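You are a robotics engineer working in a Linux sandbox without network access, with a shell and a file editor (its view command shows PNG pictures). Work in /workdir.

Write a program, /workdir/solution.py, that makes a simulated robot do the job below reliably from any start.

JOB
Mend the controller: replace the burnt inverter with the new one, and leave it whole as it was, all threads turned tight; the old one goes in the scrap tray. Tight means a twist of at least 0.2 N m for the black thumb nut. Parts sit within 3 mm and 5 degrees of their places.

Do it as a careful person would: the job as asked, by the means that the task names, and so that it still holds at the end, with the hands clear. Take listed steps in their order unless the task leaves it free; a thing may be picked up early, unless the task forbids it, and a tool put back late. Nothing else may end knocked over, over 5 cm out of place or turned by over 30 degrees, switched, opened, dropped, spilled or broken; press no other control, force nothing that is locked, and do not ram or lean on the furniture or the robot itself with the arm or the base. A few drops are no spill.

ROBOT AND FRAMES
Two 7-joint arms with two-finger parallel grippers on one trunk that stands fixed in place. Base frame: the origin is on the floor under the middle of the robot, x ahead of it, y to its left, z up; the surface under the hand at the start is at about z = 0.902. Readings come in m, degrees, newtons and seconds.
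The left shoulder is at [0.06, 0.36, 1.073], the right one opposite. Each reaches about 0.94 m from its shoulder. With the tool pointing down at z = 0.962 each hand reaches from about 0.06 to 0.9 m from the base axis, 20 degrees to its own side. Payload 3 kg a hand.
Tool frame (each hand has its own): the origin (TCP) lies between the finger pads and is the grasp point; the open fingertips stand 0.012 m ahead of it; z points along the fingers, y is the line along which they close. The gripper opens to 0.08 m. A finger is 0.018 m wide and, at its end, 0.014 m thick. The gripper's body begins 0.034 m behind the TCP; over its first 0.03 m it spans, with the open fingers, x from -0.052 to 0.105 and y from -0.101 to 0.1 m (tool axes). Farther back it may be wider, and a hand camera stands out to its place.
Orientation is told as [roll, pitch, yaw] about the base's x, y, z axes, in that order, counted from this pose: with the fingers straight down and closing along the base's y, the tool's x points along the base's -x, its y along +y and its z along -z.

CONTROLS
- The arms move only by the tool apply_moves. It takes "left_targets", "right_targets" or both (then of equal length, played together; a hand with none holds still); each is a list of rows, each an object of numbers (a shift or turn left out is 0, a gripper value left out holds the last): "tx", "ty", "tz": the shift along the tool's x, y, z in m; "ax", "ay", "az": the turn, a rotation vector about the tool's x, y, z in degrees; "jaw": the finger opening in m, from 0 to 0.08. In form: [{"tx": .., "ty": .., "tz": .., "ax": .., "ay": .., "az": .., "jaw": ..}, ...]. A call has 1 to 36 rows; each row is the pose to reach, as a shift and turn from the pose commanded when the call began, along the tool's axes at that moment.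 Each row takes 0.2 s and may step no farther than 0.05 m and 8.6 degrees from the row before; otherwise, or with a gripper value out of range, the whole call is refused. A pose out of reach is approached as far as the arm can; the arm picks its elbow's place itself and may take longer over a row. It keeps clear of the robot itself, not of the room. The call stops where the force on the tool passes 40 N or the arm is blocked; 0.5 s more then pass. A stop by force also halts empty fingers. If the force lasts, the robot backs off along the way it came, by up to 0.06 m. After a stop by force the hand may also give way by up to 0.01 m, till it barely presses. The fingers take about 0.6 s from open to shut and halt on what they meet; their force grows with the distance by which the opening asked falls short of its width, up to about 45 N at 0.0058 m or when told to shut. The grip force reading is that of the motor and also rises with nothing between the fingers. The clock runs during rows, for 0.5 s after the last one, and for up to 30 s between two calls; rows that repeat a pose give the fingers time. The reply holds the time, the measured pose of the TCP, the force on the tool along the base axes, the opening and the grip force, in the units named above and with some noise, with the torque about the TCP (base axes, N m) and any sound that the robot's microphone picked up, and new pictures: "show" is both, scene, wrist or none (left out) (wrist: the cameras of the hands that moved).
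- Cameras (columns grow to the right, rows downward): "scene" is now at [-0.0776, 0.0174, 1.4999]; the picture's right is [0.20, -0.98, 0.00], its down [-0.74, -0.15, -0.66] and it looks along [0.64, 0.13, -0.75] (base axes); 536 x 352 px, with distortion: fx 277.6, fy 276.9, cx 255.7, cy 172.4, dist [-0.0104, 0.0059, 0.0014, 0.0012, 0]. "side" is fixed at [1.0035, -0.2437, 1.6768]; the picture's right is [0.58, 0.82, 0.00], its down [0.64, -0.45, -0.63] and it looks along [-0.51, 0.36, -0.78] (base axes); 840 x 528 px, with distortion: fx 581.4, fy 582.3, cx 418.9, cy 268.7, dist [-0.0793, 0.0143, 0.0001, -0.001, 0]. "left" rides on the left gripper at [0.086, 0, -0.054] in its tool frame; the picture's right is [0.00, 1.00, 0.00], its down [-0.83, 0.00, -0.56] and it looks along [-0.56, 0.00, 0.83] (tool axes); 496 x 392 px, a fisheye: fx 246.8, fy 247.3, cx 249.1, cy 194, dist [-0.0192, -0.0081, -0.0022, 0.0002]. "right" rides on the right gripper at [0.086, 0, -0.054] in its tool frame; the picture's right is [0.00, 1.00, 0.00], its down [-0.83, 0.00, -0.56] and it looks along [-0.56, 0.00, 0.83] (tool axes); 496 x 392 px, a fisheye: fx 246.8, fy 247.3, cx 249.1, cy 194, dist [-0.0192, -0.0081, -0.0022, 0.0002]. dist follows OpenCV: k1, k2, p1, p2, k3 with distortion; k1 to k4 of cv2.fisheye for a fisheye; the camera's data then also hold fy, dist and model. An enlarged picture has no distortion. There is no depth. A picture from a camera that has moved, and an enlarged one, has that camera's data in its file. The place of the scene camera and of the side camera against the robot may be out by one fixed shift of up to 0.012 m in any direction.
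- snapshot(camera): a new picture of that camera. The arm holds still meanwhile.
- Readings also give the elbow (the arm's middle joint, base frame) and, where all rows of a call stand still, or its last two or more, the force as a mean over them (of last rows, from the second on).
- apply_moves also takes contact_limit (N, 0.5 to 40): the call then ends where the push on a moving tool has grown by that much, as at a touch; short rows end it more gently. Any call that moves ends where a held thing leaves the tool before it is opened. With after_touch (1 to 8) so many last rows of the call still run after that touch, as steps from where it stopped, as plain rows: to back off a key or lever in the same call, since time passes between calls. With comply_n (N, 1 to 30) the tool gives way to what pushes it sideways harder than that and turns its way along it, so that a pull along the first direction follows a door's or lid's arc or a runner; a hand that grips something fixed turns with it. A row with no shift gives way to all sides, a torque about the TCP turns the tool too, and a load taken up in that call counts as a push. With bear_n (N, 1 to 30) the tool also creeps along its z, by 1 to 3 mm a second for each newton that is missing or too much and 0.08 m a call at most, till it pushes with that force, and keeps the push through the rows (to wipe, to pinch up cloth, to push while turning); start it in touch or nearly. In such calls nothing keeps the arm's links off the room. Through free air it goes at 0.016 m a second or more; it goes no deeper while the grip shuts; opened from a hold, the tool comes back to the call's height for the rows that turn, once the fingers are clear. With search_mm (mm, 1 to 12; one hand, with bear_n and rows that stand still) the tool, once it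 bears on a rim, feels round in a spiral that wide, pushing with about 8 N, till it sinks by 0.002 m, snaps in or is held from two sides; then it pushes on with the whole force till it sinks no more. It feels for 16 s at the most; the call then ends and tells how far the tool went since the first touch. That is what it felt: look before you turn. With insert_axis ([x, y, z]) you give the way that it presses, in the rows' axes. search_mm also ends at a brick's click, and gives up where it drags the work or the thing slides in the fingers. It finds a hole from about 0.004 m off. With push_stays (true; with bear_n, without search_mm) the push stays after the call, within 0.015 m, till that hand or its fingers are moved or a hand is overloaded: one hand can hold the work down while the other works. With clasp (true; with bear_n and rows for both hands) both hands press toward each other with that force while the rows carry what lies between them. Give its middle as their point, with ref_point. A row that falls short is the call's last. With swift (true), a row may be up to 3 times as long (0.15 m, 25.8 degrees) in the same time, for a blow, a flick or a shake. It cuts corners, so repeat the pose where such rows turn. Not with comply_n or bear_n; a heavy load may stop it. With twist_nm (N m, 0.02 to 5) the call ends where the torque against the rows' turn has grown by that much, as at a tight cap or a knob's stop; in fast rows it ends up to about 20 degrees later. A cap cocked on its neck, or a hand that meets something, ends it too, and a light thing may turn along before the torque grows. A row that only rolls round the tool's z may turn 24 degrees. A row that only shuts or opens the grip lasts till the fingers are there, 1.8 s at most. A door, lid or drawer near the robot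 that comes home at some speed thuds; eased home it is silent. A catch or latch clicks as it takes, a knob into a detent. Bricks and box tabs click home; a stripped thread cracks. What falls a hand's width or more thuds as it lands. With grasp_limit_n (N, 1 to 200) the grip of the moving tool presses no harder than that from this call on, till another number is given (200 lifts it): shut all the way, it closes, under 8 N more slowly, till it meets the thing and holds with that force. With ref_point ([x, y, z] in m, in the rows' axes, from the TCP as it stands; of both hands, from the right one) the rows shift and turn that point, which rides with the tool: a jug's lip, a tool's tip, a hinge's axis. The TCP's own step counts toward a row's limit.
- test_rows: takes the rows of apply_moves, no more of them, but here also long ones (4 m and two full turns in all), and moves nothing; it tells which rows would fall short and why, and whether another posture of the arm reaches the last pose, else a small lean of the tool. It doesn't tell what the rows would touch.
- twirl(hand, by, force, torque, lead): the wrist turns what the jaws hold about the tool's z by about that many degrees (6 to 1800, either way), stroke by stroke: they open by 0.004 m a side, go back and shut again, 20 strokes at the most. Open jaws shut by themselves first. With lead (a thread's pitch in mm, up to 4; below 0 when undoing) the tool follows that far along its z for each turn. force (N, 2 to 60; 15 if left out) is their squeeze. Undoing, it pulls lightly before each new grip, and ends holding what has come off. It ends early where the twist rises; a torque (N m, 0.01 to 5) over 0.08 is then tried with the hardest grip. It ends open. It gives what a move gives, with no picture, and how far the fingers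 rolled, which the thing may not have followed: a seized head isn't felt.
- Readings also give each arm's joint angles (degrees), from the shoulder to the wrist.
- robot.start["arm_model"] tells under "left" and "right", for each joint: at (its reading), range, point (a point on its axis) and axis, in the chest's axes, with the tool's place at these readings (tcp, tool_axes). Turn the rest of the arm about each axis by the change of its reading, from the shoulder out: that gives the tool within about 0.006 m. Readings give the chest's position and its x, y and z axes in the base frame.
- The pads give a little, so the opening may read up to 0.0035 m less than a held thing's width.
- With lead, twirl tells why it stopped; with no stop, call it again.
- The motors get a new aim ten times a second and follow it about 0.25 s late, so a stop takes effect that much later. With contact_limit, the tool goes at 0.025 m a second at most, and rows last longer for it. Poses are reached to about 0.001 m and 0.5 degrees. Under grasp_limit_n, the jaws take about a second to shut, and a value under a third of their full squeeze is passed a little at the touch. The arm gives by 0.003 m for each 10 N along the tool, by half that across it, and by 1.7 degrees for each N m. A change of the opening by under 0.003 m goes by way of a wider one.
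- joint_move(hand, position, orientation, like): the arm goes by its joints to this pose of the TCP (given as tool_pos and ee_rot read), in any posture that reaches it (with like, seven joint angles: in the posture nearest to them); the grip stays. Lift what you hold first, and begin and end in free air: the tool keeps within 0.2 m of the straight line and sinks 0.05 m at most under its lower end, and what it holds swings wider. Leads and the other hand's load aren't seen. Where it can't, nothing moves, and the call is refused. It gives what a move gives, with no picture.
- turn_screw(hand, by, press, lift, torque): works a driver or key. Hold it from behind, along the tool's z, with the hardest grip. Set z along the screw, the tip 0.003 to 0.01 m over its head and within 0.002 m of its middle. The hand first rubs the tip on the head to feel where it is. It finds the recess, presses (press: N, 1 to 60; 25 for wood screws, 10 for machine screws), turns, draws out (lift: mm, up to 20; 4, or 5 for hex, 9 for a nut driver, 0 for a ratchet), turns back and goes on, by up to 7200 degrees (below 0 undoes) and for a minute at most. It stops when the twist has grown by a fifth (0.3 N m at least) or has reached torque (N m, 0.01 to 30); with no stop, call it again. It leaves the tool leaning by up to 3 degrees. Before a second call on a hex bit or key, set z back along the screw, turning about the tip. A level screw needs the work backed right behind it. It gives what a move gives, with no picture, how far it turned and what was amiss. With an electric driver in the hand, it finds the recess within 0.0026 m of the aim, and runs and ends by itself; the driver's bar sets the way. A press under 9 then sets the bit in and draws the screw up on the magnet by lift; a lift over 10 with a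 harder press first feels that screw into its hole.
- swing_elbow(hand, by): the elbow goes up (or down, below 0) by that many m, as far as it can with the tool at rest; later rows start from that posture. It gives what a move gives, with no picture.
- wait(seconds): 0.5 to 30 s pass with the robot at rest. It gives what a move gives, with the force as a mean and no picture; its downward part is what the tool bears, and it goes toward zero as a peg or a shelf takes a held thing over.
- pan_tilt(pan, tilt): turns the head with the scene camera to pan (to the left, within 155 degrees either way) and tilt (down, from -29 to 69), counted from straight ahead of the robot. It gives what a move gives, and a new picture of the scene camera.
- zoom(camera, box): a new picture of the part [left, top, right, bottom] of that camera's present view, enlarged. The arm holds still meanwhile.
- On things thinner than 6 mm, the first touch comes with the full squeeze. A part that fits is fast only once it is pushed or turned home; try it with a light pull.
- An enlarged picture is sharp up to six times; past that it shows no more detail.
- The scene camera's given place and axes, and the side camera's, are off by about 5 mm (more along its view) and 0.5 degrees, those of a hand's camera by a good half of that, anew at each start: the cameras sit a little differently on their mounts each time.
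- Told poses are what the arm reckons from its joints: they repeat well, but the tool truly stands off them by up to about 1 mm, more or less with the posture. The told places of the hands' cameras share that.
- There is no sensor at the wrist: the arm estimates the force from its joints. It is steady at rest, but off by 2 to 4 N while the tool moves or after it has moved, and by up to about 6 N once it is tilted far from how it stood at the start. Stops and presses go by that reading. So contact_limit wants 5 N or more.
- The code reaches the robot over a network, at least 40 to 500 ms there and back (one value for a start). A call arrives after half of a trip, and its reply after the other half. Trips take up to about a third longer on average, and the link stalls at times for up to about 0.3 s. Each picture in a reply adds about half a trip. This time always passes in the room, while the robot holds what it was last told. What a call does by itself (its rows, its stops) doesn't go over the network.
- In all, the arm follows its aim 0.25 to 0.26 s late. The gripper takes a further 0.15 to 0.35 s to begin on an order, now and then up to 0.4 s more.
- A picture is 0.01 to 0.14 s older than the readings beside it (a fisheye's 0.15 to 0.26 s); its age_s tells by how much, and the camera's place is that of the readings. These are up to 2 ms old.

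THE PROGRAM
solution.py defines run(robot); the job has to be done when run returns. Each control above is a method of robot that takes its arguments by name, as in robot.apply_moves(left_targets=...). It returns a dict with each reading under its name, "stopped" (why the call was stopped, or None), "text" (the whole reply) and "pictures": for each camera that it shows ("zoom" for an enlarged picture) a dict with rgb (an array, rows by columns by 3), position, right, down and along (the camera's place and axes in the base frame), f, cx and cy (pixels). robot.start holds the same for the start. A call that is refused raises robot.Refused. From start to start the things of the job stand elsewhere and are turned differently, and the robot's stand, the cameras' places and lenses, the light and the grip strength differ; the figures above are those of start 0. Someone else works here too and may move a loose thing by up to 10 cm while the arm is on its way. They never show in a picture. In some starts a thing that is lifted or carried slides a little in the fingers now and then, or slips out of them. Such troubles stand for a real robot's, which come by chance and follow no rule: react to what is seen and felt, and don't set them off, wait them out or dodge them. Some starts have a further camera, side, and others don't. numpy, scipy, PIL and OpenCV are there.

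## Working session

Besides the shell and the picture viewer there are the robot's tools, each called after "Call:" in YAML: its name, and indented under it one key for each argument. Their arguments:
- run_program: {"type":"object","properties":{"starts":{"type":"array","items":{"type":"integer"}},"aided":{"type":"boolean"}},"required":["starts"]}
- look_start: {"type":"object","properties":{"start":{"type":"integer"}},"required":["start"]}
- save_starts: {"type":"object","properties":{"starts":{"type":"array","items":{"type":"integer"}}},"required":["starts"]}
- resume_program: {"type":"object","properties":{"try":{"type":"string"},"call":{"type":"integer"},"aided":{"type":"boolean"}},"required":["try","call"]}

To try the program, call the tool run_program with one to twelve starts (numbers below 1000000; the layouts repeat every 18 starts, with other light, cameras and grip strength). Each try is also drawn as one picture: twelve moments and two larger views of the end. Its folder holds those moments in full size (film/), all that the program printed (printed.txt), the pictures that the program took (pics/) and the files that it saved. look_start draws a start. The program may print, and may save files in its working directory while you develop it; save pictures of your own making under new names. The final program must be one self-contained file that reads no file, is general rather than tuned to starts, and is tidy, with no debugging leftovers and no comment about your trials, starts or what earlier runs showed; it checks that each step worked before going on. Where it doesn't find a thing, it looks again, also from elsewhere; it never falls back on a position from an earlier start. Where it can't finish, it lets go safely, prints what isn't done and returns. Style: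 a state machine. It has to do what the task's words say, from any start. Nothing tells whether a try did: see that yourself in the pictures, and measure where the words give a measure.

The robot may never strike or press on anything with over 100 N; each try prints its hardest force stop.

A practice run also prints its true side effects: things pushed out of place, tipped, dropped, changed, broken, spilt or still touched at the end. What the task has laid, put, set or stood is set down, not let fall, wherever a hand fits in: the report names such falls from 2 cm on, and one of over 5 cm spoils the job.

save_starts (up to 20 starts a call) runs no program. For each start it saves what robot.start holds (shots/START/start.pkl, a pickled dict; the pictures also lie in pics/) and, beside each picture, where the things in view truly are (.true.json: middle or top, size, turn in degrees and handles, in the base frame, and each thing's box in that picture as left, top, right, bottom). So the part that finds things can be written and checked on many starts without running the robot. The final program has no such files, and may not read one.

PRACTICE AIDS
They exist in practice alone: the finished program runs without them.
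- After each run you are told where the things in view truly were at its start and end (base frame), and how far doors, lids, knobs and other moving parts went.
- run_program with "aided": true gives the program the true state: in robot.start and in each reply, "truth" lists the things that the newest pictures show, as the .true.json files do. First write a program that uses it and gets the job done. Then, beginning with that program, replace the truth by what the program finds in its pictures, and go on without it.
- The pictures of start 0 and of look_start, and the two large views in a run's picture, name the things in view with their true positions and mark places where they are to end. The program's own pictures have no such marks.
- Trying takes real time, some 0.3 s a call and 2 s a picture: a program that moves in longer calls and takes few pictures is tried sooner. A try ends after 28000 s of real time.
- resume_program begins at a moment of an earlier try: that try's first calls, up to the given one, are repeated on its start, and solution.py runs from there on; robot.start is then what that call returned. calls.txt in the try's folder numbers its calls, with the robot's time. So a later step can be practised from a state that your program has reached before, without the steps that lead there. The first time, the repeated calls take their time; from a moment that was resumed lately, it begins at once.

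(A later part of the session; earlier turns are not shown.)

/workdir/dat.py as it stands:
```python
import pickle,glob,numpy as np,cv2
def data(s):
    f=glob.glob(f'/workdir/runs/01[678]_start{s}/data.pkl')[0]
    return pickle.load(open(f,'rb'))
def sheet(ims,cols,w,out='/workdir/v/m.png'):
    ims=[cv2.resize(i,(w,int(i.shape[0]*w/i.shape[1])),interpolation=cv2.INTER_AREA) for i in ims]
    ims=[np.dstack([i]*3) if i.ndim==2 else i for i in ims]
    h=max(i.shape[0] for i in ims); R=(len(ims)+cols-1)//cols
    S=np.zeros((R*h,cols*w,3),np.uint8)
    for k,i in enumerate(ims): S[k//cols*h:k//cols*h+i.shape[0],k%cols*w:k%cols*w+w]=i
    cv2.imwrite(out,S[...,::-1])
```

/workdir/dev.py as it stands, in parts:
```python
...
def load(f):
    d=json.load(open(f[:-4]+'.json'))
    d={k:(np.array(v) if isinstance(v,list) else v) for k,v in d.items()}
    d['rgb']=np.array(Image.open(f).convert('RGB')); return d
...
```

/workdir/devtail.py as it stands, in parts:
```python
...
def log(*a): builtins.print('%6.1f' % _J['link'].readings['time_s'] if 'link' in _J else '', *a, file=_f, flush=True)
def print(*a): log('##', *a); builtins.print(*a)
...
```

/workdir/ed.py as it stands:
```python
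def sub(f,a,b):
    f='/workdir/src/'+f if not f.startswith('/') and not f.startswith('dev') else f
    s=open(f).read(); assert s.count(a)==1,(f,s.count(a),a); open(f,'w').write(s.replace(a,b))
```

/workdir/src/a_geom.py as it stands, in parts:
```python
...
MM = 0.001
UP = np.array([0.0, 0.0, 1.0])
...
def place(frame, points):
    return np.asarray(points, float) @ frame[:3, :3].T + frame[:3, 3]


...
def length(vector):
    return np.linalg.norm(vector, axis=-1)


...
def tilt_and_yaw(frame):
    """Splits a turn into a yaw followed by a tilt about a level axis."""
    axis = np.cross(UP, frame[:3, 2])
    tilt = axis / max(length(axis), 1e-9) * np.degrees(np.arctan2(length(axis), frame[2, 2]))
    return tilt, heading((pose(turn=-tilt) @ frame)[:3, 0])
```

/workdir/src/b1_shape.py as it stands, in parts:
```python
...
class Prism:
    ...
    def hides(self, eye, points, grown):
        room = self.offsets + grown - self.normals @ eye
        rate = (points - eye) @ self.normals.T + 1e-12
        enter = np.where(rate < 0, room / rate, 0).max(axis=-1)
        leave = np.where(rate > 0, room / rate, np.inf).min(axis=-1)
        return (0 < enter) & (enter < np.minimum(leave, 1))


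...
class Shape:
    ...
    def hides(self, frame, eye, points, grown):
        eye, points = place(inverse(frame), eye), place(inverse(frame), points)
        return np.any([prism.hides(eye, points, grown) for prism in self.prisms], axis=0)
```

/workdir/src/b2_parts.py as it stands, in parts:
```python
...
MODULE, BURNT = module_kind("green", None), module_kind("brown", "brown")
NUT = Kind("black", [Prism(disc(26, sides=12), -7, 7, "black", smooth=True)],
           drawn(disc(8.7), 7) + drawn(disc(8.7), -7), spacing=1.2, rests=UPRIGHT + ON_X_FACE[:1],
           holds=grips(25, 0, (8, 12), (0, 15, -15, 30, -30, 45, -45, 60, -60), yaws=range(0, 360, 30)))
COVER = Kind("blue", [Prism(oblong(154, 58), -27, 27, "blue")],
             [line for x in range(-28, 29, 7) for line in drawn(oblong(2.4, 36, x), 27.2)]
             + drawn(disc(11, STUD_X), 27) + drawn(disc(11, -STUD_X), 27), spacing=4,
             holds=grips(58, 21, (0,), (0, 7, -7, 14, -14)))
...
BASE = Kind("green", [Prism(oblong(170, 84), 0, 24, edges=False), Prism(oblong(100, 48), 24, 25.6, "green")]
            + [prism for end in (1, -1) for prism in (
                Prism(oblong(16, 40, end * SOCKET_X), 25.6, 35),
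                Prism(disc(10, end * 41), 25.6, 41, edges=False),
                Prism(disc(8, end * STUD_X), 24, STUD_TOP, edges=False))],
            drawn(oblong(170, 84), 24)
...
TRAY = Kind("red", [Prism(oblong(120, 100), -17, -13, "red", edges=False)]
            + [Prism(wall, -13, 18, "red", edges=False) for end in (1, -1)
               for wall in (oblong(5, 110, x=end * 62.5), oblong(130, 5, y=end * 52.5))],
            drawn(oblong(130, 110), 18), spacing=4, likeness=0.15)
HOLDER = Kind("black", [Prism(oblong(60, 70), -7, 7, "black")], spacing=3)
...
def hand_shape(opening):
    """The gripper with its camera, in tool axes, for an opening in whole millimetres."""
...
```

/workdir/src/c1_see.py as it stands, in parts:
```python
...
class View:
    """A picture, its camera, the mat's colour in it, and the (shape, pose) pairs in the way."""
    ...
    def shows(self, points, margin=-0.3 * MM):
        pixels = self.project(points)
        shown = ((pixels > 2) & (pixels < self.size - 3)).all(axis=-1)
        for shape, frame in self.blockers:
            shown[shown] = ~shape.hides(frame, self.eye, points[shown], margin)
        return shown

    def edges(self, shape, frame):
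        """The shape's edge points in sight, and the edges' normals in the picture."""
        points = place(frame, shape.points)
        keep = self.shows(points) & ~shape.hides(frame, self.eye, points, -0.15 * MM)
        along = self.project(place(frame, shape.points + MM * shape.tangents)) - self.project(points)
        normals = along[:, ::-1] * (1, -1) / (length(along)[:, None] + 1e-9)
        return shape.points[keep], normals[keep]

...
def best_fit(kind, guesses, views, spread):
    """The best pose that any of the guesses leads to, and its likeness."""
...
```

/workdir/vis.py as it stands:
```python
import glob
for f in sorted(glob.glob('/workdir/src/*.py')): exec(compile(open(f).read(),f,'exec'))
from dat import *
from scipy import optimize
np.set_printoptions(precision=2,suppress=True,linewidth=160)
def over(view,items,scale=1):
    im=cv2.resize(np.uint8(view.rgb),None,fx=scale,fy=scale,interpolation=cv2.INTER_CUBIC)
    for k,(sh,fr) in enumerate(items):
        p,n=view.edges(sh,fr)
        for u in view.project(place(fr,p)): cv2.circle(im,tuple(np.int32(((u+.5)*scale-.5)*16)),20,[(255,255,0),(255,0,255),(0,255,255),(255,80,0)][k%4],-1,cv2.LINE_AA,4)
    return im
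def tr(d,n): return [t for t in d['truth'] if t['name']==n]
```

```bash
cd /workdir && grep -v -e travel -e calib -e settle runs/019_start3/log.txt | cut -c1-150 | sed -e 's/q\[[^]]*\]//' | head -150
```

```text
   0.0 STATE find the things cpu 0
  16.2    fit#0 COVER n9 v2 (646.2 18.5 954.0 y92.8 t0.0) like 0.53 err [ 1.19 -2.5   0.96] yaw -88.0 tilt 0
  16.2    fit#1 MODULE n54 v2 (748.4 121.1 921.6 y39.3 t0.0) like 0.49 err [ 0.36 -0.86 -1.4 ] yaw 38.0 tilt 0
  16.2    fit#2 MODULE n1 v2 (748.6 121.6 921.5 y38.8 t1.8) like 0.54 err [ 0.58 -0.43 -1.49] yaw 38.0 tilt 0
  16.2    fit#3 TRAY n9 v2 (711.3 -217.2 921.6 y89.9 t0.0) like 0.58 err [ 1.33 -2.22  2.59] yaw -90.0 tilt 0
  16.2    fit#4 HOLDER n9 v2 (700.5 187.8 909.5 y90.1 t0.0) like 0.65 err [ 0.54 -2.17  0.53] yaw -90.0 tilt 0
  16.2 STATE bring the controller within reach cpu 12
  16.2 STATE take the nuts off cpu 12
  36.9    fit#5 NUT n1 v2 (642.1 80.4 986.8 y93.0 t0.0) like 0.62 err [-0.85  0.39 -0.15] yaw -88.0 tilt 0
  36.9    fit#6 NUT n1 v2 (642.1 80.4 986.8 y92.4 t0.4) like 0.63 err [-0.94  0.41 -0.24] yaw -88.0 tilt 0
  41.9   lower l (642.1 80.2 995.1 y-176.9 t0.4)  w41.1 F[ 0.1 -0.1  1.4]
  46.1   stroke l (642.3 80.7 996.1 y63.8 t0.3)  w25.5 F[-1.6  3.4  0.4]
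  52.9   stroke l (642.1 80.3 996.6 y63.3 t0.2)  w24.7 F[0.1 0.7 0.9]
  59.9   stroke l (642.1 80.5 997.4 y63.7 t0.2)  w23.9 F[ 0.4 -0.8 -1. ]
  66.6   stroke l (642.2 80.2 998.1 y63.6 t0.2)  w25.2 F[-1.8 -0.5 -0.6]
  74.1   stroke l (642.3 80.5 998.7 y63.1 t0.4)  w25.2 F[-0.5  0.4 -0.5]
  81.0   stroke l (642.4 80.4 999.6 y63.2 t0.1)  w23.9 F[0.3 0.5 0.2]
  88.0   stroke l (642.2 80.4 1000.8 y63.5 t0.2)  w25.2 F[-0.4  0.2 -1.5]
  95.1   stroke l (642.2 80.4 1001.2 y63.1 t0.3)  w25.5 F[-1.7  0.6 -0.2]
 102.5   stroke l (642.4 80.4 1002.1 y63.0 t0.5)  w23.9 F[0.1 0.6 0.2]
 109.3   stroke l (642.5 80.3 1003.2 y63.6 t0.3)  w25.2 F[-0.8  1.   0. ]
 115.9   stroke l (642.5 80.1 1003.4 y63.4 t0.4)  w25.2 F[-0.7  2.5  0. ]
 119.5   touch False l (642.2 80.1 1010.7 y63.3 t0.4)  w24.7 F[-0.5 -0.7 -2.1] dz 0.4
 120.3   seize l (642.2 80.1 1010.5 y63.3 t0.4)  w24.7 F[-0.3 -0.9 -2. ]
 125.7    fit#7 NUT n6 v1 (-0.4 -0.1 8.5 y-50.4 t179.3) like 0.47 
 125.7   load [-0.44 -0.12  8.46] (590.2 159.8 1018.0 y-38.0 t1.0) err [ 0.16 -0.24  0.04] yaw -68.0 tilt 0
 131.3   lower l (590.4 160.7 924.8 y-22.4 t0.7)  w24.7 F[-1.3  0.   0.1]
 133.8    stop: stopped in row 10 (left hand): the force on the tool changed by as much as was asked; the 
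 133.8   touch True l (589.9 160.9 917.3 y-22.4 t0.7)  w24.7 F[-0.3 -0.4  0.4] dz 3.8
 138.3   let_go l (589.9 160.7 1023.4 y-22.4 t0.7)  w36.9 F[-1.   0.4 -0.8]
 141.6    fit#8 NUT n1 v2 (590.9 160.2 908.3 y-29.0 t0.1) like 0.53 err [ 0.9  -0.79 -0.7 ] yaw -29.0 tilt 0
 141.6    fit#9 NUT n1 v2 (591.0 160.2 908.1 y-29.2 t1.3) like 0.59 err [ 1.02 -0.78 -0.85] yaw -29.0 tilt 0
 151.5    fit#10 NUT n1 v2 (648.0 -40.0 986.8 y92.4 t0.0) like 0.75 err [-0.01 -0.99 -0.18] yaw -87.0 tilt 0
 151.5    fit#11 NUT n1 v2 (648.0 -40.0 986.8 y92.4 t0.0) like 0.75 err [-0.01 -0.99 -0.18] yaw -87.0 tilt 0
 156.7   lower r (647.8 -40.4 995.1 y-57.8 t0.2)  w41.1 F[ 1.2 -0.6  0.2]
 164.9   stroke r (647.9 -40.1 996.3 y-176.9 t0.2)  w24.4 F[ 0.3  1.5 -1. ]
 171.9   stroke r (648.3 -40.4 996.4 y-177.3 t0.0)  w23.9 F[ 0.6 -0.9  0.1]
 178.7   stroke r (648.2 -40.6 997.3 y-177.1 t0.0)  w25.2 F[-0.5 -1.2 -0.1]
 185.4   stroke r (648.2 -41.0 997.9 y-177.1 t0.2)  w25.2 F[-0.7 -3.3  0.2]
 192.2   stroke r (648.8 -41.2 999.0 y-177.3 t0.1)  w23.9 F[-0.2 -3.6 -1.5]
 198.8   stroke r (648.4 -41.4 999.8 y-176.6 t0.3)  w23.9 F[-2.  -2.4  1.1]
 205.6   stroke r (648.1 -41.3 1000.9 y-176.6 t0.3)  w23.9 F[-1.6 -3.1  0.2]
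 212.2   stroke r (648.2 -41.6 1001.1 y-176.9 t0.3)  w23.9 F[ 0.7 -4.4 -0.6]
 219.8   stroke r (648.4 -41.7 1002.7 y-177.1 t0.4)  w23.9 F[-2.2 -5.2  0.3]
 226.8   stroke r (648.8 -41.2 1003.0 y-176.8 t0.3)  w25.2 F[ 2.4 -2.   0.3]
 233.4   stroke r (648.6 -41.0 1004.4 y-177.4 t0.4)  w25.2 F[ 1.5 -3.5  1. ]
 237.0   touch False r (648.6 -41.0 1009.8 y-177.5 t0.2)  w24.7 F[-0.1 -3.1 -2.3] dz -1.1
 237.8   seize r (648.6 -41.0 1009.9 y-177.5 t0.2)  w24.7 F[ 0.  -3.2 -2.1]
 242.2    fit#12 NUT n6 v1 (-1.3 -0.0 8.5 y172.2 t179.7) like 0.55 
 242.2   load [-1.28 -0.03  8.46] (589.8 -139.1 1018.1 y113.6 t0.6) err [-0.18 -0.15 -0.87] yaw -66.0 tilt 1
 247.7   lower r (590.4 -140.6 924.3 y126.5 t0.7)  w24.7 F[-0.1  0.3  0.9]
 250.2    stop: stopped in row 10 (right hand): the force on the tool changed by as much as was asked; the
 250.2   touch True r (590.5 -140.2 917.2 y126.5 t0.2)  w24.7 F[ 0.1 -0.9  1. ] dz 3.7
 254.7   let_go r (589.8 -140.8 1022.9 y126.5 t0.2)  w36.9 F[-0.1 -0.4 -1.3]
 257.9    fit#13 NUT n1 v2 (589.4 -139.7 908.5 y118.1 t0.1) like 0.52 err [-0.62  0.29 -0.51] yaw -60.0 tilt 0
 257.9    fit#14 NUT n1 v2 (589.3 -139.6 908.3 y118.3 t0.7) like 0.56 err [-0.65  0.38 -0.66] yaw -60.0 tilt 0
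 257.9 STATE take the cover off cpu 14
 271.4    fit#15 COVER n1 v2 (644.8 17.0 952.2 y92.7 t0.0) like 0.76 err [-0.21 -1.02 -0.79] yaw -88.0 tilt 0
 277.2   lower l (644.3 17.4 973.5 y-87.3 t0.0)  w74.9 F[0.  0.2 0. ]
 282.5   seize l (644.7 17.3 974.1 y-87.3 t0.0)  w57.7 F[-1.3  1.1  0.6]
 289.7    >> heard: thud
 289.7    stop: stopped in row 16 (left hand): the held thing left the tool; the commanded pose is now the
 289.7 ## take the cover off: the cover slipped out of the fingers
 292.4   let_go l (610.8 280.2 1080.0 y-0.2 t0.1)  w12.0 F[-0.3  1.2 -0.7]
 311.8    fit#16 BASE n1 v2 (645.3 16.7 903.1 y92.7 t0.0) like 0.43 err [ 0.32 -1.29  1.07] yaw -87.0 tilt 0
 311.8    fit#17 COVER n1 v2 (651.3 18.4 953.6 y91.7 t0.0) like 0.02 err [  41.27 -262.59   24.65] yaw 1.0 tilt 0
 311.8    fit#18 COVER n1 v2 (651.3 18.7 953.0 y92.0 t0.8) like 0.03 err [  41.29 -262.25   23.97] yaw 1.0 tilt 0
 311.8    fit#19 MODULE n1 v2 (748.3 121.1 922.6 y39.2 t0.0) like 0.50 err [ 0.27 -0.86 -0.43] yaw 38.0 tilt 0
 311.8    fit#20 MODULE n1 v2 (748.3 121.7 922.6 y39.1 t2.2) like 0.57 err [ 0.27 -0.29 -0.42] yaw 38.0 tilt 0
 311.8    fit#21 NUT n1 v2 (590.1 159.0 910.6 y-28.4 t0.1) like 0.53 err [ 0.08 -1.95  1.58] yaw -29.0 tilt 0
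 311.8    fit#22 NUT n1 v2 (590.1 159.0 910.6 y-28.4 t0.1) like 0.53 err [ 0.08 -1.95  1.58] yaw -29.0 tilt 0
 311.8    fit#23 NUT n1 v2 (589.8 -141.2 912.0 y120.4 t0.1) like 0.38 err [-0.23 -1.2   3.04] yaw -60.0 tilt 0
 311.8    fit#24 NUT n1 v2 (589.6 -141.3 912.0 y120.8 t1.5) like 0.40 err [-0.37 -1.3   2.99] yaw -60.0 tilt 0
 311.8    fit#25 TRAY n1 v2 (711.7 -216.7 921.5 y90.0 t0.0) like 0.58 err [ 1.65 -1.67  2.48] yaw -90.0 tilt 0
 311.8    fit#26 HOLDER n1 v2 (700.0 188.1 910.3 y90.0 t0.0) like 0.64 err [ 0.01 -1.86  1.32] yaw -90.0 tilt 0
 311.8    fit#27 COVER n9 v2 (610.1 278.7 930.0 y-178.8 t0.0) like 0.66 err [ 0.13 -2.32  1.01] yaw 1.0 tilt 0
 311.8    fit#28 COVER n1 v2 (610.1 278.7 930.0 y-178.8 t0.0) like 0.66 err [ 0.13 -2.32  1.01] yaw 1.0 tilt 0
 311.8 STATE take the cover off cpu 19
 311.8 STATE pull the burnt inverter cpu 19
 326.6    fit#29 BASE n1 v2 (646.2 17.9 900.4 y92.9 t0.0) like 0.54 err [ 1.24 -0.14 -1.62] yaw -87.0 tilt 0
 333.0    fit#30 BASE n1 v1 (644.3 16.3 901.1 y92.7 t0.0) like 0.72 err [-0.69 -1.67 -0.87] yaw -87.0 tilt 0
 340.1   lower l (641.2 75.9 986.5 y-87.2 t45.0)  w27.8 F[-1.2 -0.9  1.9]
 345.1   wrench [-2.3 -0.4  1. ] [ 0.13 -0.19  0.15] w27.8 yaw -87.3 err [ 51.4 -84.9  77.5] yaw -29.0 tilt 0
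 347.6   wrench [-5.3  0.8  0.9] [ 0.15 -0.34  0.29] w7.5 yaw -86.8 err [ 51.  -84.7  77.4] yaw -29.0 tilt 0
 350.2   wrench [-6.9  1.7 10.4] [ 0.23 -0.24  0.25] w7.5 yaw -86.8 err [ 50.9 -84.7  77.3] yaw -29.0 tilt 0
 352.8   wrench [-4.7  2.7 14.5] [ 0.3  -0.22  0.24] w7.5 yaw -86.8 err [ 50.9 -84.8  77.3] yaw -29.0 tilt 0
 354.0   press l (640.9 76.2 986.3 y-86.7 t45.0)  w7.5 F[-5.9  2.5 18. ]
 359.9    fit#31 BASE n1 v2 (644.2 19.0 900.2 y92.9 t0.0) like 0.72 err [ 0.24 -0.02 -1.76] yaw -87.0 tilt 0
 366.2   lower r (645.8 -1.0 966.4 y93.1 t0.2)  w55.1 F[-0.6 -0.1  1.1]
 371.4   seize r (645.1 -1.0 966.1 y92.9 t0.0)  w37.2 F[ 2.3  0.4 -0.2]
 375.0    >> heard: pop
 384.6 STATE put the burnt inverter in the scrap tray cpu 20
 390.7    fit#32 TRAY n1 v2 (709.8 -215.0 918.3 y90.0 t0.0) like 0.75 err [-0.24 -0.03 -0.73] yaw -90.0 tilt 0
 392.2    fit#33 BURNT n6 v1 (0.6 -0.1 19.6 y29.2 t179.2) like 0.65 
 392.2   load [ 0.61 -0.05 19.65] (710.0 -195.8 1032.6 y89.9 t0.6) err [ 0.02  0.22 -0.45] yaw -90.0 tilt 0
 397.8   lower r (710.5 -193.6 952.2 y90.1 t0.6)  w37.2 F[1.  0.2 0.4]
 400.7    stop: stopped in row 12 (right hand): the force on the tool changed by as much as was asked; the
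 400.7   touch True r (709.9 -193.9 946.4 y90.1 t0.6)  w37.2 F[ 1.4 -0.2  0.4] dz 4.5
 404.5   let_go r (710.0 -193.9 1023.0 y90.1 t0.6)  w49.1 F[ 0.4 -0.2 -1. ]
 404.5 STATE plug the new inverter in cpu 20
 413.8    fit#34 MODULE n1 v2 (747.4 120.7 922.4 y38.4 t0.0) like 0.42 err [-0.59 -1.3  -0.55] yaw 38.0 tilt 0
 413.8    fit#35 MODULE n1 v2 (746.5 119.9 922.0 y38.2 t3.0) like 0.60 err [-1.51 -2.08 -0.99] yaw 38.0 tilt 0
 413.8   label same False
 427.5   lower l (747.7 120.5 941.0 y38.1 t2.8)  w54.6 F[-0.1  0.6  0.7]
 432.8   seize l (747.1 121.0 940.6 y38.2 t2.9)  w37.2 F[-0.3 -0.3 -1.3]
 442.4    fit#36 BASE n1 v2 (643.6 16.9 900.7 y93.0 t0.0) like 0.61 err [-0.36 -1.08 -1.3 ] yaw -87.0 tilt 0
 444.0    fit#37 MODULE n6 v1 (-2.3 -0.1 17.9 y175.4 t176.3) like 0.68 
 444.0   load [-2.34 -0.11 17.87] (644.1 -5.4 1034.5 y93.1 t3.8) err [ 0.14 -0.37 -0.47] yaw -87.0 tilt 3
 449.7   lower l (644.7 -2.4 979.5 y-87.4 t3.4)  w37.2 F[-0.5 -0.2  0.7]
 449.7    fit#38 MODULE n6 v1 (-1.9 -0.0 20.4 y166.3 t177.8) like 0.65 
 449.7   load [-1.85 -0.05 20.43] (644.6 -3.0 959.0 y93.1 t1.3) err [-0.36 -0.04 -1.  ] yaw -87.0 tilt 3
 458.0    >> heard: snap
 458.0   touch False l (645.4 -1.2 968.4 y-87.8 t1.7)  w37.2 F[-5.1  2.8 18.3] dz 9.4
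 462.0   let_go l (644.8 -3.0 1014.2 y-87.8 t2.3)  w49.1 F[-0.4  0.4 -1.2]
 466.5    fit#39 MODULE n1 v2 (645.0 -2.5 948.0 y92.1 t0.0) like 0.39 err [ 0.04 -0.48 -0.98] yaw -88.0 tilt 2
 466.5    fit#40 MODULE n1 v2 (645.0 -4.8 944.7 y92.7 t2.2) like 0.58 err [ 0.   -2.79 -4.29] yaw -88.0 tilt 2
 466.5    fit#41 BASE n1 v2 (643.8 17.0 900.1 y93.0 t0.0) like 0.67 err [-0.22 -0.98 -1.88] yaw -87.0 tilt 0
 466.5 ## plug the new inverter in: the new inverter does not sit in its place
 469.6   let_go l (645.7 -3.7 1044.5 y-87.8 t2.3)  w61.1 F[-1.4  0.5 -2.3]
 488.8    fit#42 BASE n1 v2 (644.7 16.6 902.6 y93.2 t0.0) like 0.44 err [ 0.74 -1.41  0.55] yaw -87.0 tilt 0
 488.8    fit#43 COVER n1 v2 (610.1 278.7 930.0 y-178.8 t0.0) like 0.68 err [ 0.13 -2.32  1.01] yaw 1.0 tilt 0
 488.8    fit#44 COVER n1 v2 (610.1 278.4 929.8 y-178.9 t0.3) like 0.71 err [ 0.14 -2.64  0.8 ] yaw 1.0 tilt 0
 488.8    fit#45 MODULE n1 v2 (645.6 -1.8 946.6 y92.2 t2.2) like 0.41 err [ 0.65  0.15 -2.4 ] yaw -88.0 tilt 2
 488.8    fit#46 MODULE n1 v2 (645.3 -1.2 946.9 y92.7 t0.6) like 0.47 err [ 0.31  0.78 -2.07] yaw -88.0 tilt 2
 488.8    fit#47 NUT n1 v2 (590.2 159.1 910.1 y-27.7 t0.1) like 0.53 err [ 0.15 -1.9   1.07] yaw -29.0 tilt 0
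 488.8    fit#48 NUT n1 v2 (590.2 159.1 910.1 y-27.7 t0.1) like 0.53 err [ 0.15 -1.9   1.07] yaw -29.0 tilt 0
 488.8    fit#49 NUT n1 v2 (591.2 -141.1 912.0 y122.8 t0.1) like 0.40 err [ 1.16 -1.08  3.03] yaw -60.0 tilt 0
 488.8    fit#50 NUT n1 v2 (591.2 -141.1 912.0 y122.8 t0.1) like 0.40 err [ 1.16 -1.08  3.03] yaw -60.0 tilt 0
 488.8    fit#51 TRAY n1 v2 (708.9 -219.8 919.4 y90.1 t0.0) like 0.55 err [-1.09 -4.76  0.39] yaw -90.0 tilt 0
 488.8    fit#52 HOLDER n1 v2 (700.3 187.8 909.9 y90.1 t0.0) like 0.62 err [ 0.34 -2.2   0.92] yaw -90.0 tilt 0
 488.8 STATE plug the new inverter in cpu 26
 501.8    fit#53 MODULE n1 v2 (645.5 -3.1 948.4 y92.7 t2.2) like 0.40 err [ 0.55 -1.1  -0.57] yaw -88.0 tilt 2
 501.8    fit#54 MODULE n1 v2 (644.9 -3.0 947.9 y92.3 t1.6) like 0.50 err [-0.05 -0.97 -1.06] yaw -88.0 tilt 2
 501.8   label same True
 508.2   lower l (644.8 -2.3 967.4 y-87.4 t2.1)  w55.1 F[-0.3  0.6  1.4]
 513.5   seize l (645.2 -2.4 966.9 y-87.4 t2.1)  w37.2 F[-0.5  0.1 -0.4]
 519.3    fit#55 BASE n1 v2 (643.3 23.3 899.7 y93.5 t0.0) like 0.07 err [ -0.73   2.26 -91.32] yaw -87.0 tilt 11
 519.3 ## plug the new inverter in: the controller is not where it was
 521.9    fit#56 MODULE n6 v1 (0.5 -0.2 18.6 y112.3 t179.5) like 0.60 
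 521.9   load [ 0.47 -0.21 18.56] (751.1 61.1 1033.4 y60.3 t0.6) err [ 0.12 -0.87 -0.56] yaw -120.0 tilt 4
 526.7    stop: stopped in row 18 (left hand): the force on the tool changed by as much as was asked; the 
 527.8    stop: stopped in row 3 (left hand): the force on the tool changed by as much as was asked; the c
 527.8   touch True l (749.7 59.4 971.0 y-120.4 t0.1)  w37.2 F[-1.1  0.  -4.7] dz 69.0
 531.0   let_go l (749.2 59.4 1022.6 y-120.4 t0.5)  w49.4 F[ 0.   1.5 -0.4]
 549.1    fit#57 BASE n1 v2 (647.8 17.5 902.2 y93.1 t0.0) like 0.00 err [-112.17  -61.53    0.22] yaw -121.0 tilt 0
 549.1    fit#58 COVER n1 v2 (610.0 278.6 929.5 y-179.0 t0.0) like 0.70 err [ 0.03 -2.4   0.54] yaw 1.0 tilt 0
 549.1    fit#59 COVER n1 v2 (610.0 278.6 929.5 y-179.0 t0.0) like 0.70 err [ 0.03 -2.4   0.54] yaw 1.0 tilt 0
 549.1    fit#60 MODULE n1 v2 (749.5 59.5 953.3 y59.3 t0.5) like 0.45 err [-0.49 -1.55  0.3 ] yaw -121.0 tilt 3
 549.1    fit#61 MODULE n1 v2 (749.8 60.1 952.6 y59.0 t3.7) like 0.49 err [-0.19 -0.92 -0.39] yaw -121.0 tilt 3
 549.1    fit#62 NUT n1 v2 (590.0 159.2 910.4 y-29.6 t0.1) like 0.53 err [ 0.01 -1.84  1.41] yaw -29.0 tilt 0
```

```bash
cd /workdir && cat > lg.sh <<'E'
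#!/bin/bash
# lg.sh run t0 t1 [extra exclude regex]
awk -v a=$2 -v b=$3 '$1>=a && $1<=b' /workdir/runs/$1/log.txt | grep -v -E "travel|calib|settle|changed by as much${4:+|$4}" | sed -E -e 's/q\[[^]]*\]//' -e 's/ +/ /g' | cut -c1-140
E
chmod +x lg.sh; ./lg.sh 019_start3 550 1000 'fit#.* n1 v2.*t0.[1-9]|let_go|lower' | sed -E 's/err \[[^]]*\] yaw (.*) tilt 0$/ny \1/' | head -120
```

```text
 564.4 fit#70 MODULE n1 v2 (749.3 59.6 952.7 y59.6 t2.8) like 0.50 err [-0.69 -1.35 -0.32] yaw -121.0 tilt 3
 564.4 label same True
 571.8 seize l (749.3 59.3 971.3 y-120.4 t0.8) w37.2 F[-1. 1.1 0. ]
 574.1 >> heard: pop
 577.4 fit#71 BASE n1 v2 (758.9 77.6 900.1 y59.1 t0.0) like 0.51 ny -121.0
 578.9 fit#72 MODULE n6 v1 (0.4 -0.1 18.4 y-176.1 t177.2) like 0.67 
 578.9 load [ 0.36 -0.14 18.38] (748.6 60.9 1033.4 y58.6 t3.2) err [-0.42 -1.07 -0.57] yaw -121.0 tilt 3
 584.6 fit#73 MODULE n6 v1 (0.7 -0.1 18.6 y147.7 t179.5) like 0.64 
 584.6 load [ 0.74 -0.11 18.63] (748.8 60.8 960.6 y59.4 t3.2) ny -121.0
 592.8 >> heard: snap
 592.8 touch False l (748.9 59.7 967.0 y-121.0 t0.5) w37.2 F[-5.4 4.2 17.1] dz 10.5
 602.0 fit#74 MODULE n1 v2 (749.3 60.6 948.5 y58.1 t0.0) like 0.37 err [ 0.26 -0.38 -0.55] yaw -121.0 tilt 3
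 602.0 fit#75 MODULE n1 v2 (747.6 58.6 947.5 y59.1 t3.1) like 0.61 err [-1.44 -2.43 -1.46] yaw -121.0 tilt 3
 602.0 fit#76 BASE n1 v2 (759.2 77.7 900.3 y59.0 t0.0) like 0.60 ny -121.0
 602.0 STATE put the cover on cpu 34
 609.0 fit#77 COVER n1 v2 (611.0 280.2 928.1 y-178.6 t0.0) like 0.75 ny 1.0
 609.0 fit#78 COVER n1 v2 (611.0 280.2 928.1 y-178.6 t0.0) like 0.75 ny 1.0
 621.3 seize l (611.4 280.1 949.0 y1.0 t0.3) w57.7 F[-0.2 1.5 -0.9]
 630.8 fit#79 BASE n1 v2 (758.9 77.8 900.5 y59.2 t0.0) like 0.76 ny -121.0
 632.2 fit#80 COVER n6 v1 (0.7 -0.3 20.4 y-152.0 t179.4) like 0.70 
 632.2 load [ 0.75 -0.28 20.44] (759.2 78.7 1040.0 y59.3 t0.5) ny -121.0
 637.6 fit#81 COVER n6 v1 (0.7 -0.3 20.4 y-146.0 t179.5) like 0.73 
 637.6 load [ 0.65 -0.25 20.44] (759.0 77.6 975.2 y59.3 t0.3) err [-1.01 -0.38 -0.83] yaw -121.0 tilt 1
 645.8 touch True l (759.1 76.6 976.9 y-120.9 t0.3) w57.7 F[-0.1 1. -0.5] dz 8.8
 646.9 fit#82 COVER n6 v1 (0.7 -0.3 20.4 y-146.0 t179.5) like 0.73 
 646.9 load [ 0.65 -0.25 20.44] (759.0 77.2 975.5 y59.1 t0.5) err [-1.01 -0.76 -0.53] yaw -121.0 tilt 1
 655.8 touch True l (759.0 78.3 972.9 y-121.0 t0.3) w57.7 F[-2. 1.6 -0.8] dz 4.8
 662.2 fit#83 COVER n1 v2 (759.3 79.0 952.5 y59.1 t0.0) like 0.74 ny -121.0
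 662.2 fit#84 COVER n1 v2 (759.3 79.0 952.5 y59.1 t0.0) like 0.74 ny -121.0
 662.2 fit#85 BASE n1 v2 (758.8 77.9 901.2 y59.2 t0.0) like 0.79 ny -121.0
 662.2 STATE do the nuts up tight cpu 37
 681.5 seize l (590.6 160.2 916.9 y-59.2 t0.3) w23.9 F[-0.8 1.2 0.2]
 688.6 fit#88 COVER n1 v2 (760.3 78.7 953.1 y59.2 t0.0) like 0.52 ny -121.0
 690.0 fit#89 NUT n6 v1 (1.0 -0.1 8.3 y8.9 t179.6) like 0.55 
 690.0 load [ 1. -0.1 8.33] (789.4 130.3 1019.0 y-46.8 t0.6) ny -47.0
 693.3 fit#90 NUT n6 v1 (1.0 -0.1 8.3 y8.9 t179.6) like 0.54 
 693.3 load [ 1. -0.1 8.33] (790.0 129.8 1008.9 y-30.5 t0.4) err [ 0.02 -0.25 -0.11] yaw -31.0 tilt 1
 700.1 touch True l (791.3 129.6 1002.7 y-44.9 t0.2) w24.2 F[0.6 1. 0.2] dz 3.3
 721.5 stroke l (789.8 130.3 1001.0 y-165.6 t0.1) w25.5 F[-3.5 -0.8 0.4]
 728.4 stroke l (790.6 130.5 999.6 y179.7 t0.1) w23.9 F[-3.4 1.5 0.9]
 735.1 stroke l (790.5 130.3 999.1 y-165.5 t0.1) w25.2 F[-1.6 0.4 0.9]
 741.9 stroke l (790.1 130.5 998.1 y179.6 t0.1) w23.9 F[-5.2 -1. 2.5]
 748.9 stroke l (790.1 130.4 997.9 y-165.5 t0.2) w25.2 F[-3.9 0.7 0. ]
 756.1 stroke l (790.1 130.6 996.9 y179.4 t0.2) w23.9 F[-4.2 0.1 1.1]
 763.9 stroke l (790.5 130.9 996.5 y-165.4 t0.3) w25.2 F[-0.9 2. -0.2]
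 768.5 wrench [-0.6 1.3 0.3] [-0.09 -0.21 -0.13] w36.4 yaw -25.0 ny -157.0
 771.0 wrench [-1.9 -0.1 1.2] [ 0.04 -0.22 -0.16] w25.0 yaw -25.0 ny -157.0
 773.6 wrench [-2. 0.2 6.9] [ 0. -0.13 -0.14] w25.0 yaw -25.0 ny -157.0
 776.2 wrench [-3. 0.8 11.2] [-0.06 -0.14 -0.15] w25.0 yaw -25.0 ny -157.0
 777.3 press l (790.6 131.0 996.3 y-25.0 t0.2) w25.0 F[-3.3 1.2 12.7]
 780.4 wrench [ 0.1 -0.1 10.7] [-0.12 -0.23 -0.13] w25.0 yaw -30.8 ny -162.0
 783.5 wrench [-0.8 0.9 11.6] [-0.06 -0.23 -0.1 ] w25.0 yaw -36.8 ny -168.0
 786.5 wrench [ 0.7 0.9 11.6] [-0.03 -0.01 -0.07] w25.0 yaw -42.9 ny -174.0
 789.6 wrench [-0.4 1.3 11.9] [-0.06 -0.2 -0.05] w25.0 yaw -49.0 ny 180.0
 792.6 wrench [-0.2 1.1 11.4] [-0.11 -0.22 -0.08] w25.0 yaw -54.9 ny 174.0
 795.7 wrench [-0.3 1. 11.6] [-0.15 -0.18 -0.06] w25.0 yaw -61.1 ny 168.0
 798.7 wrench [-3.9 1.2 11.9] [-0.06 -0.29 -0.03] w25.0 yaw -67.0 ny 162.0
 801.8 wrench [-2.2 0.4 11.6] [-0.09 0.01 -0.05] w25.0 yaw -73.1 ny 156.0
 804.8 wrench [-1.7 0. 12.4] [ 0.09 -0.11 -0.04] w25.0 yaw -79.1 ny 150.0
 808.3 wrench [-1.5 0.9 11.5] [-0.14 -0.02 0.03] w25.0 yaw -85.0 ny 144.0
 811.3 wrench [-1.8 1.1 12.6] [-0.17 0.12 -0.01] w25.0 yaw -90.9 ny 138.0
 814.4 wrench [-1.9 0.8 12.5] [0. 0.1 0.05] w25.0 yaw -96.9 ny 132.0
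 817.4 wrench [-0.3 0.7 11.8] [-0.02 -0.11 0.02] w25.0 yaw -102.8 ny 127.0
 820.5 wrench [-3.4 0.5 12.5] [ 0.09 -0.06 0.01] w25.0 yaw -109.0 ny 120.0
 823.6 wrench [-1.1 1.2 12.7] [-0.07 0.2 -0.05] w25.0 yaw -114.8 ny 115.0
 826.6 wrench [-3.4 2.3 11.6] [-0.14 -0.04 -0.02] w24.7 yaw -120.9 ny 109.0
 829.7 wrench [-0.5 0.3 12.1] [0.05 0.2 0.03] w24.7 yaw -126.7 ny 103.0
 832.8 wrench [ 1.4 0.7 12. ] [0.06 0.01 0.1 ] w24.7 yaw -132.8 ny 97.0
 835.8 wrench [-4.3 0.9 12.2] [-0.13 -0.21 0.02] w24.7 yaw -139.0 ny 91.0
 843.2 fit#93 NUT n1 v2 (790.1 130.7 988.7 y60.8 t0.0) like 0.40 ny 91.0
 843.2 ## do the nuts up tight: the nut is not tight on the cover
 865.0 fit#95 COVER n1 v2 (759.8 80.2 954.2 y59.0 t0.0) like 0.52 ny -121.0
 865.0 fit#96 NUT n1 v2 (792.0 129.7 988.1 y62.7 t0.0) like 0.43 ny 91.0
 865.0 fit#97 NUT n1 v2 (791.7 129.7 988.4 y60.8 t1.4) like 0.43 ny 91.0
 865.0 fit#99 NUT n1 v2 (589.8 -141.2 911.1 y119.3 t3.3) like 0.37 ny -60.0
 865.0 fit#100 TRAY n1 v2 (711.7 -216.6 920.5 y90.0 t0.0) like 0.58 ny -90.0
 865.0 fit#101 HOLDER n1 v2 (700.5 188.3 909.1 y90.2 t0.0) like 0.63 ny -90.0
 865.0 STATE do the nuts up tight cpu 42
 878.1 fit#102 NUT n1 v2 (790.9 131.7 988.6 y61.2 t0.0) like 0.44 ny 91.0
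 888.1 stroke l (790.2 130.9 995.9 y-164.6 t0.2) w24.4 F[-2.9 -1.5 -0.1]
 894.6 stroke l (790.6 131.1 995.3 y-179.1 t0.2) w25.5 F[-1. 1.7 0.4]
 899.3 wrench [-0.4 1.6 -0.4] [-0.12 -0.13 -0.09] w35.6 yaw -39.0 ny -2.0
 901.8 wrench [-1.3 0.7 -0.2] [-0.11 -0.11 -0.06] w24.7 yaw -39.0 ny -2.0
 904.4 wrench [-0.7 1.8 5. ] [-0.32 0.09 -0.06] w24.7 yaw -38.9 ny -2.0
 906.9 wrench [-1.9 1.2 9. ] [-0.05 0. -0.04] w24.7 yaw -38.9 ny -2.0
 908.1 press l (790.6 131.1 996.0 y-38.9 t0.2) w24.7 F[-2.9 1.4 12.4]
 911.1 wrench [-5.7 1.9 13.7] [ 0.01 -0.36 -0.05] w24.7 yaw -44.9 ny -8.0
 914.2 wrench [-4.1 1.8 14. ] [ 0.02 -0.28 -0.12] w24.7 yaw -50.8 ny -14.0
 917.2 wrench [-3.4 1.3 14.8] [-0.07 -0.12 -0.08] w24.7 yaw -56.9 ny -21.0
 920.3 wrench [-5.1 1. 13.8] [-0.05 -0.39 0.1 ] w24.7 yaw -62.9 ny -27.0
 923.4 wrench [-5. 3.7 12.5] [-0.16 -0.3 -0.09] w24.7 yaw -68.7 ny -33.0
 926.5 wrench [-3.5 1.7 14.2] [-0.16 0.06 -0.08] w24.7 yaw -74.8 ny -39.0
 929.6 wrench [-6.6 0.9 13.8] [ 0.08 -0.24 0.05] w24.7 yaw -80.8 ny -45.0
 932.6 wrench [-8.1 2.6 14.9] [-0.09 -0.3 -0.03] w24.7 yaw -86.5 ny -50.0
 935.7 wrench [-5.2 2. 11.7] [-0.2 -0.47 0. ] w24.7 yaw -92.7 ny -56.0
 938.9 wrench [-5.2 1. 12.4] [-0.13 -0.36 0.07] w24.7 yaw -98.7 ny -60.0
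 941.9 wrench [-1.9 1.4 10.6] [-0.19 -0.16 0.08] w25.0 yaw -104.5 ny -60.0
 945.0 wrench [-2.9 0.1 11. ] [ 0.1 0.3 -0.04] w24.7 yaw -110.9 ny -60.0
 948.0 wrench [0.2 0. 9.4] [-0.17 -0.31 -0.16] w24.4 yaw -117.0 ny -60.0
 951.1 wrench [-0.9 -0.7 10.7] [ 0.05 0.28 -0.26] w23.7 yaw -123.1 ny -60.0
 954.1 wrench [-0.3 -2.4 7.8] [ 0.11 -0.19 0.18] w23.4 yaw -128.6 ny -61.0
 957.2 wrench [-5. -0.7 12.1] [ 0.39 -0.04 0.24] w23.4 yaw -134.6 ny -66.0
 964.2 fit#104 NUT n1 v2 (791.1 131.3 987.4 y55.5 t0.0) like 0.46 ny -66.0
 964.2 fit#105 NUT n1 v2 (790.3 131.8 986.8 y53.9 t2.6) like 0.43 ny -66.0
 970.9 fit#107 NUT n1 v2 (590.0 -141.2 908.3 y119.9 t1.4) like 0.55 ny -60.0
 984.7 seize l (589.0 -141.6 915.8 y-89.1 t0.4) w23.9 F[-0.3 1. 1.3]
 991.5 fit#108 COVER n1 v2 (759.7 79.8 951.9 y58.6 t0.0) like 0.63 ny -122.0
 992.9 fit#109 NUT n6 v1 (1.3 -0.1 6.5 y-40.7 t179.4) like 0.58 
 992.9 load [ 1.27 -0.11 6.52] (728.0 28.8 1020.4 y117.2 t0.6) err [ 0.02 -0.23 0.38] yaw -63.0 tilt 1
 996.0 fit#110 NUT n6 v1 (1.3 -0.1 6.5 y-40.7 t179.4) like 0.58 
 996.0 load [ 1.27 -0.11 6.52] (728.2 28.3 1008.0 y119.1 t0.1) ny -62.0
```

```bash
cd /workdir && cat > fv.py <<'E'
from vis import *
_c={}
def fits(run):
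    if run not in _c: _c[run]=pickle.load(open(f'/workdir/runs/{run}/fits.pkl','rb'))
    return _c[run]
def getfit(run,i):
    F=fits(run)[i]; vs=[]
    for pic,jpg,frame,bl,mat in F['views']:
        p=dict(pic,rgb=cv2.imdecode(jpg,1))
        vs.append(View(p,frame,[(globals()[n] if isinstance(n,str) else hand_shape(n),f) for n,f in bl],mat))
    return globals()[F['kind']],F,vs
def ps(F):
    t,y=tilt_and_yaw(F); return '(%.1f %.1f %.1f y%.1f t%.1f)'%(*F[:3,3]*1000,y,length(t))
if __name__=='__main__':
    import sys
    w=int(sys.argv[1]); ims=[]
    for a in sys.argv[2:]:
        if 'start' in a: run=a; continue
        items=[]
        for i in a.split(','):
            k,F,vs=getfit(run,int(i)); items.append((k,F['result'][0]))
        ims+=[over(v,items) for v in vs]
    sheet(ims,min(len(ims),1400//w),w)
E
python fv.py 640 019_start3 34,35
```

```text
(no output)
```

View /workdir/v/m.png

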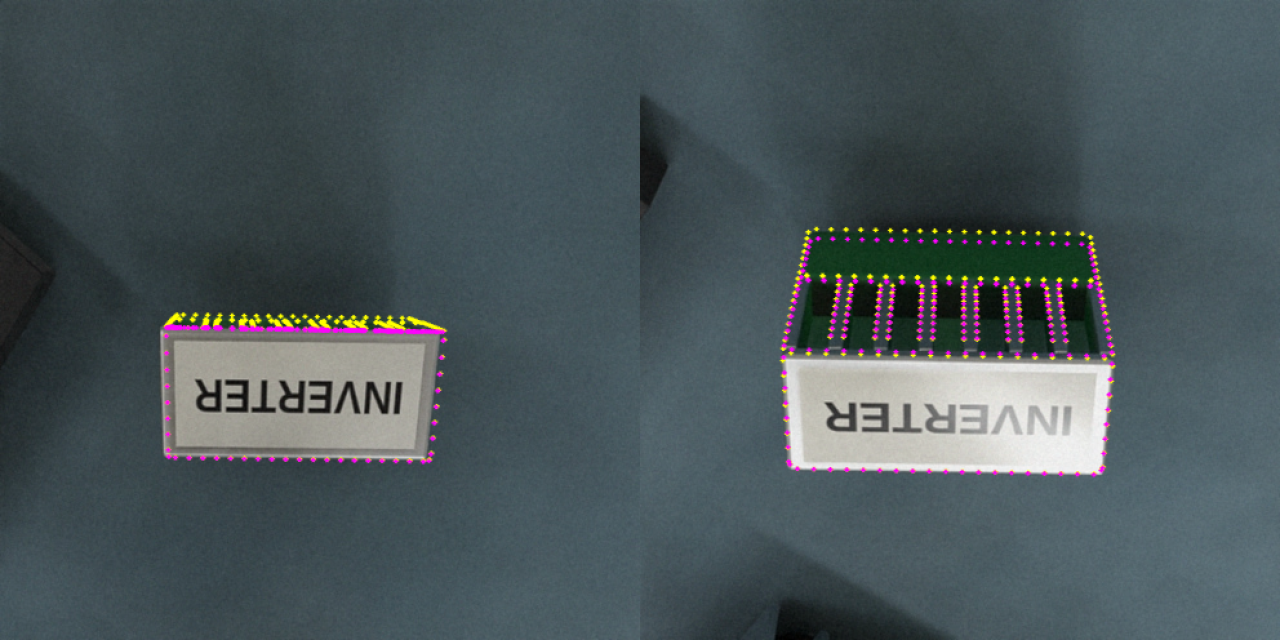

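```bash
cd /workdir && python - <<'E'
from ed import sub
sub('c1_see.py','''        """The shape's edge points in sight, and the edges' normals in the picture."""
        points = place(frame, shape.points)
        keep = self.shows(points) & ~shape.hides(frame, self.eye, points, -0.15 * MM)
''','''        """The shape's edge points in sight, but for those on grazed faces, and the edges' normals."""
        points = place(frame, shape.points)
        keep = self.shows(points)
        across = np.linalg.svd([frame[:3, 3] - self.eye])[2][1:] * 0.16 * length(frame[:3, 3] - self.eye)
        for aside in (*across, *-across):
            keep[keep] = ~shape.hides(frame, self.eye + aside, points[keep], -0.15 * MM)
''')
E
cat > refit.py <<'E'
from fv import *
import sys
from multiprocessing import Pool
TN = dict(NUT='black thumb nut', COVER='blue controller cover', MODULE='inverter', BURNT='burnt inverter', TRAY='scrap tray', HOLDER='spares holder', BASE='motor controller base')
def terr(F,fr):
    ts=[t for t in F['truth'] or [] if t['name']==TN[F['kind']]]
    if not ts: return ''
    c=fr[:3,3]+(UP*.048 if F['kind']=='BASE' else 0); t=min(ts,key=lambda t:length(c-t['centre']))
    return '%s tilt %s'%(((c-t['centre'])*1000).round(1) if c[2]>.5 else '',t['tilt'] if c[2]>.5 else [t['tilt'] for t in ts])
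def one(a):
    k,F,vs=getfit(*a); r=best_fit(k,F['guesses'],vs,F['spread'])
    return '%s %d %s was %s %.2f now %s %.2f %s'%(a[0][-3:],a[1],F['kind'],ps(F['result'][0]),F['result'][1],ps(r[0]),r[1],terr(F,r[0]))
if __name__=='__main__':
    jobs=[]
    for a in sys.argv[1:]:
        if 'start' in a: run=a
        elif a in TN: jobs+=[(run,i) for i,F in enumerate(fits(run)) if F['kind']==a]
        else: jobs.append((run,int(a)))
    cv2.setNumThreads(1)
    for l in map(one,jobs): print(l)
E
nproc; python refit.py 019_start3 MODULE 29 30 36 15 5 7 80
```

```text
2
rt3 1 MODULE was (748.4 121.1 921.6 y39.3 t0.0) 0.49 now (748.3 120.7 922.0 y38.2 t0.0) 0.55 [ 0.3 -1.3 -1. ] tilt 0
rt3 2 MODULE was (748.6 121.6 921.5 y38.8 t1.8) 0.54 now (748.1 120.9 922.1 y38.7 t0.2) 0.55 [ 0.1 -1.1 -0.9] tilt 0
rt3 19 MODULE was (748.3 121.1 922.6 y39.2 t0.0) 0.50 now (748.2 120.8 922.8 y38.3 t0.0) 0.57 [ 0.2 -1.2 -0.2] tilt 0
rt3 20 MODULE was (748.3 121.7 922.6 y39.1 t2.2) 0.57 now (747.9 120.8 922.8 y38.5 t0.1) 0.57 [-0.1 -1.2 -0.2] tilt 0
rt3 34 MODULE was (747.4 120.7 922.4 y38.4 t0.0) 0.42 now (747.4 120.6 922.5 y38.6 t0.0) 0.57 [-0.6 -1.4 -0.5] tilt 0
rt3 35 MODULE was (746.5 119.9 922.0 y38.2 t3.0) 0.60 now (747.4 120.6 922.4 y38.4 t0.3) 0.59 [-0.6 -1.4 -0.6] tilt 0
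rt3 37 MODULE was (-2.3 -0.1 17.9 y175.4 t176.3) 0.68 now (-2.4 -0.1 17.9 y171.0 t176.4) 0.70  tilt [0, 3]
rt3 38 MODULE was (-1.9 -0.0 20.4 y166.3 t177.8) 0.65 now (-2.0 -0.1 20.6 y177.3 t177.8) 0.66  tilt [0, 3]
rt3 39 MODULE was (645.0 -2.5 948.0 y92.1 t0.0) 0.39 now (645.1 -2.1 948.8 y92.2 t0.0) 0.52 [ 0.1 -0.1 -0.2] tilt 2
rt3 40 MODULE was (645.0 -4.8 944.7 y92.7 t2.2) 0.58 now (644.6 -2.9 947.4 y91.9 t2.7) 0.55 [-0.4 -0.9 -1.6] tilt 2
rt3 45 MODULE was (645.6 -1.8 946.6 y92.2 t2.2) 0.41 now (645.6 -1.7 946.5 y91.7 t2.2) 0.42 [ 0.6  0.3 -2.5] tilt 2
rt3 46 MODULE was (645.3 -1.2 946.9 y92.7 t0.6) 0.47 now (645.4 -1.4 946.9 y91.9 t0.4) 0.47 [ 0.4  0.6 -2.1] tilt 2
rt3 53 MODULE was (645.5 -3.1 948.4 y92.7 t2.2) 0.40 now (645.6 -2.7 948.9 y93.5 t2.2) 0.50 [ 0.6 -0.7 -0.1] tilt 2
rt3 54 MODULE was (644.9 -3.0 947.9 y92.3 t1.6) 0.50 now (644.9 -3.4 947.6 y92.2 t1.1) 0.59 [-0.1 -1.4 -1.4] tilt 2
rt3 56 MODULE was (0.5 -0.2 18.6 y112.3 t179.5) 0.60 now (0.4 -0.2 18.6 y29.3 t179.6) 0.60  tilt [11, 4]
rt3 60 MODULE was (749.5 59.5 953.3 y59.3 t0.5) 0.45 now (749.3 58.9 952.8 y57.1 t0.5) 0.43 [-0.7 -2.1 -0.2] tilt 3
rt3 61 MODULE was (749.8 60.1 952.6 y59.0 t3.7) 0.49 now (749.8 59.1 953.3 y57.3 t3.1) 0.47 [-0.2 -1.9  0.3] tilt 3
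rt3 69 MODULE was (749.2 59.4 952.0 y59.6 t0.5) 0.44 now (749.3 59.5 952.1 y59.6 t0.5) 0.57 [-0.7 -1.5 -0.9] tilt 3
rt3 70 MODULE was (749.3 59.6 952.7 y59.6 t2.8) 0.50 now (749.0 59.3 951.4 y59.6 t1.8) 0.61 [-1.  -1.7 -1.6] tilt 3
rt3 72 MODULE was (0.4 -0.1 18.4 y-176.1 t177.2) 0.67 now (0.3 -0.2 18.4 y179.3 t177.3) 0.67  tilt [0, 3]
rt3 73 MODULE was (0.7 -0.1 18.6 y147.7 t179.5) 0.64 now (0.8 -0.1 18.6 y163.3 t179.6) 0.64  tilt [0, 0]
rt3 74 MODULE was (749.3 60.6 948.5 y58.1 t0.0) 0.37 now (748.5 59.2 946.4 y59.3 t0.0) 0.56 [-0.5 -1.8 -2.6] tilt 3
rt3 75 MODULE was (747.6 58.6 947.5 y59.1 t3.1) 0.61 now (749.3 60.6 948.4 y59.1 t4.3) 0.58 [ 0.3 -0.4 -0.6] tilt 3
rt3 29 BASE was (646.2 17.9 900.4 y92.9 t0.0) 0.54 now (646.2 17.8 900.2 y92.8 t0.0) 0.52 [ 1.2 -0.2 -1.8] tilt 0
rt3 30 BASE was (644.3 16.3 901.1 y92.7 t0.0) 0.72 now (644.3 16.2 900.9 y92.8 t0.0) 0.72 [-0.7 -1.8 -1.1] tilt 0
rt3 36 BASE was (643.6 16.9 900.7 y93.0 t0.0) 0.61 now (643.7 16.9 900.6 y93.1 t0.0) 0.62 [-0.3 -1.1 -1.4] tilt 0
rt3 15 COVER was (644.8 17.0 952.2 y92.7 t0.0) 0.76 now (644.8 17.0 952.1 y92.6 t0.0) 0.78 [-0.2 -1.  -0.9] tilt 0
rt3 5 NUT was (642.1 80.4 986.8 y93.0 t0.0) 0.62 now (642.1 80.4 986.8 y92.5 t0.0) 0.64 [-0.9  0.4 -0.2] tilt 0
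rt3 7 NUT was (-0.4 -0.1 8.5 y-50.4 t179.3) 0.47 now (-0.5 -0.1 8.5 y-52.4 t179.3) 0.48  tilt [0, 0]
rt3 80 COVER was (0.7 -0.3 20.4 y-152.0 t179.4) 0.70 now (0.3 -0.2 20.6 y-139.7 t179.3) 0.74  tilt [0]
```

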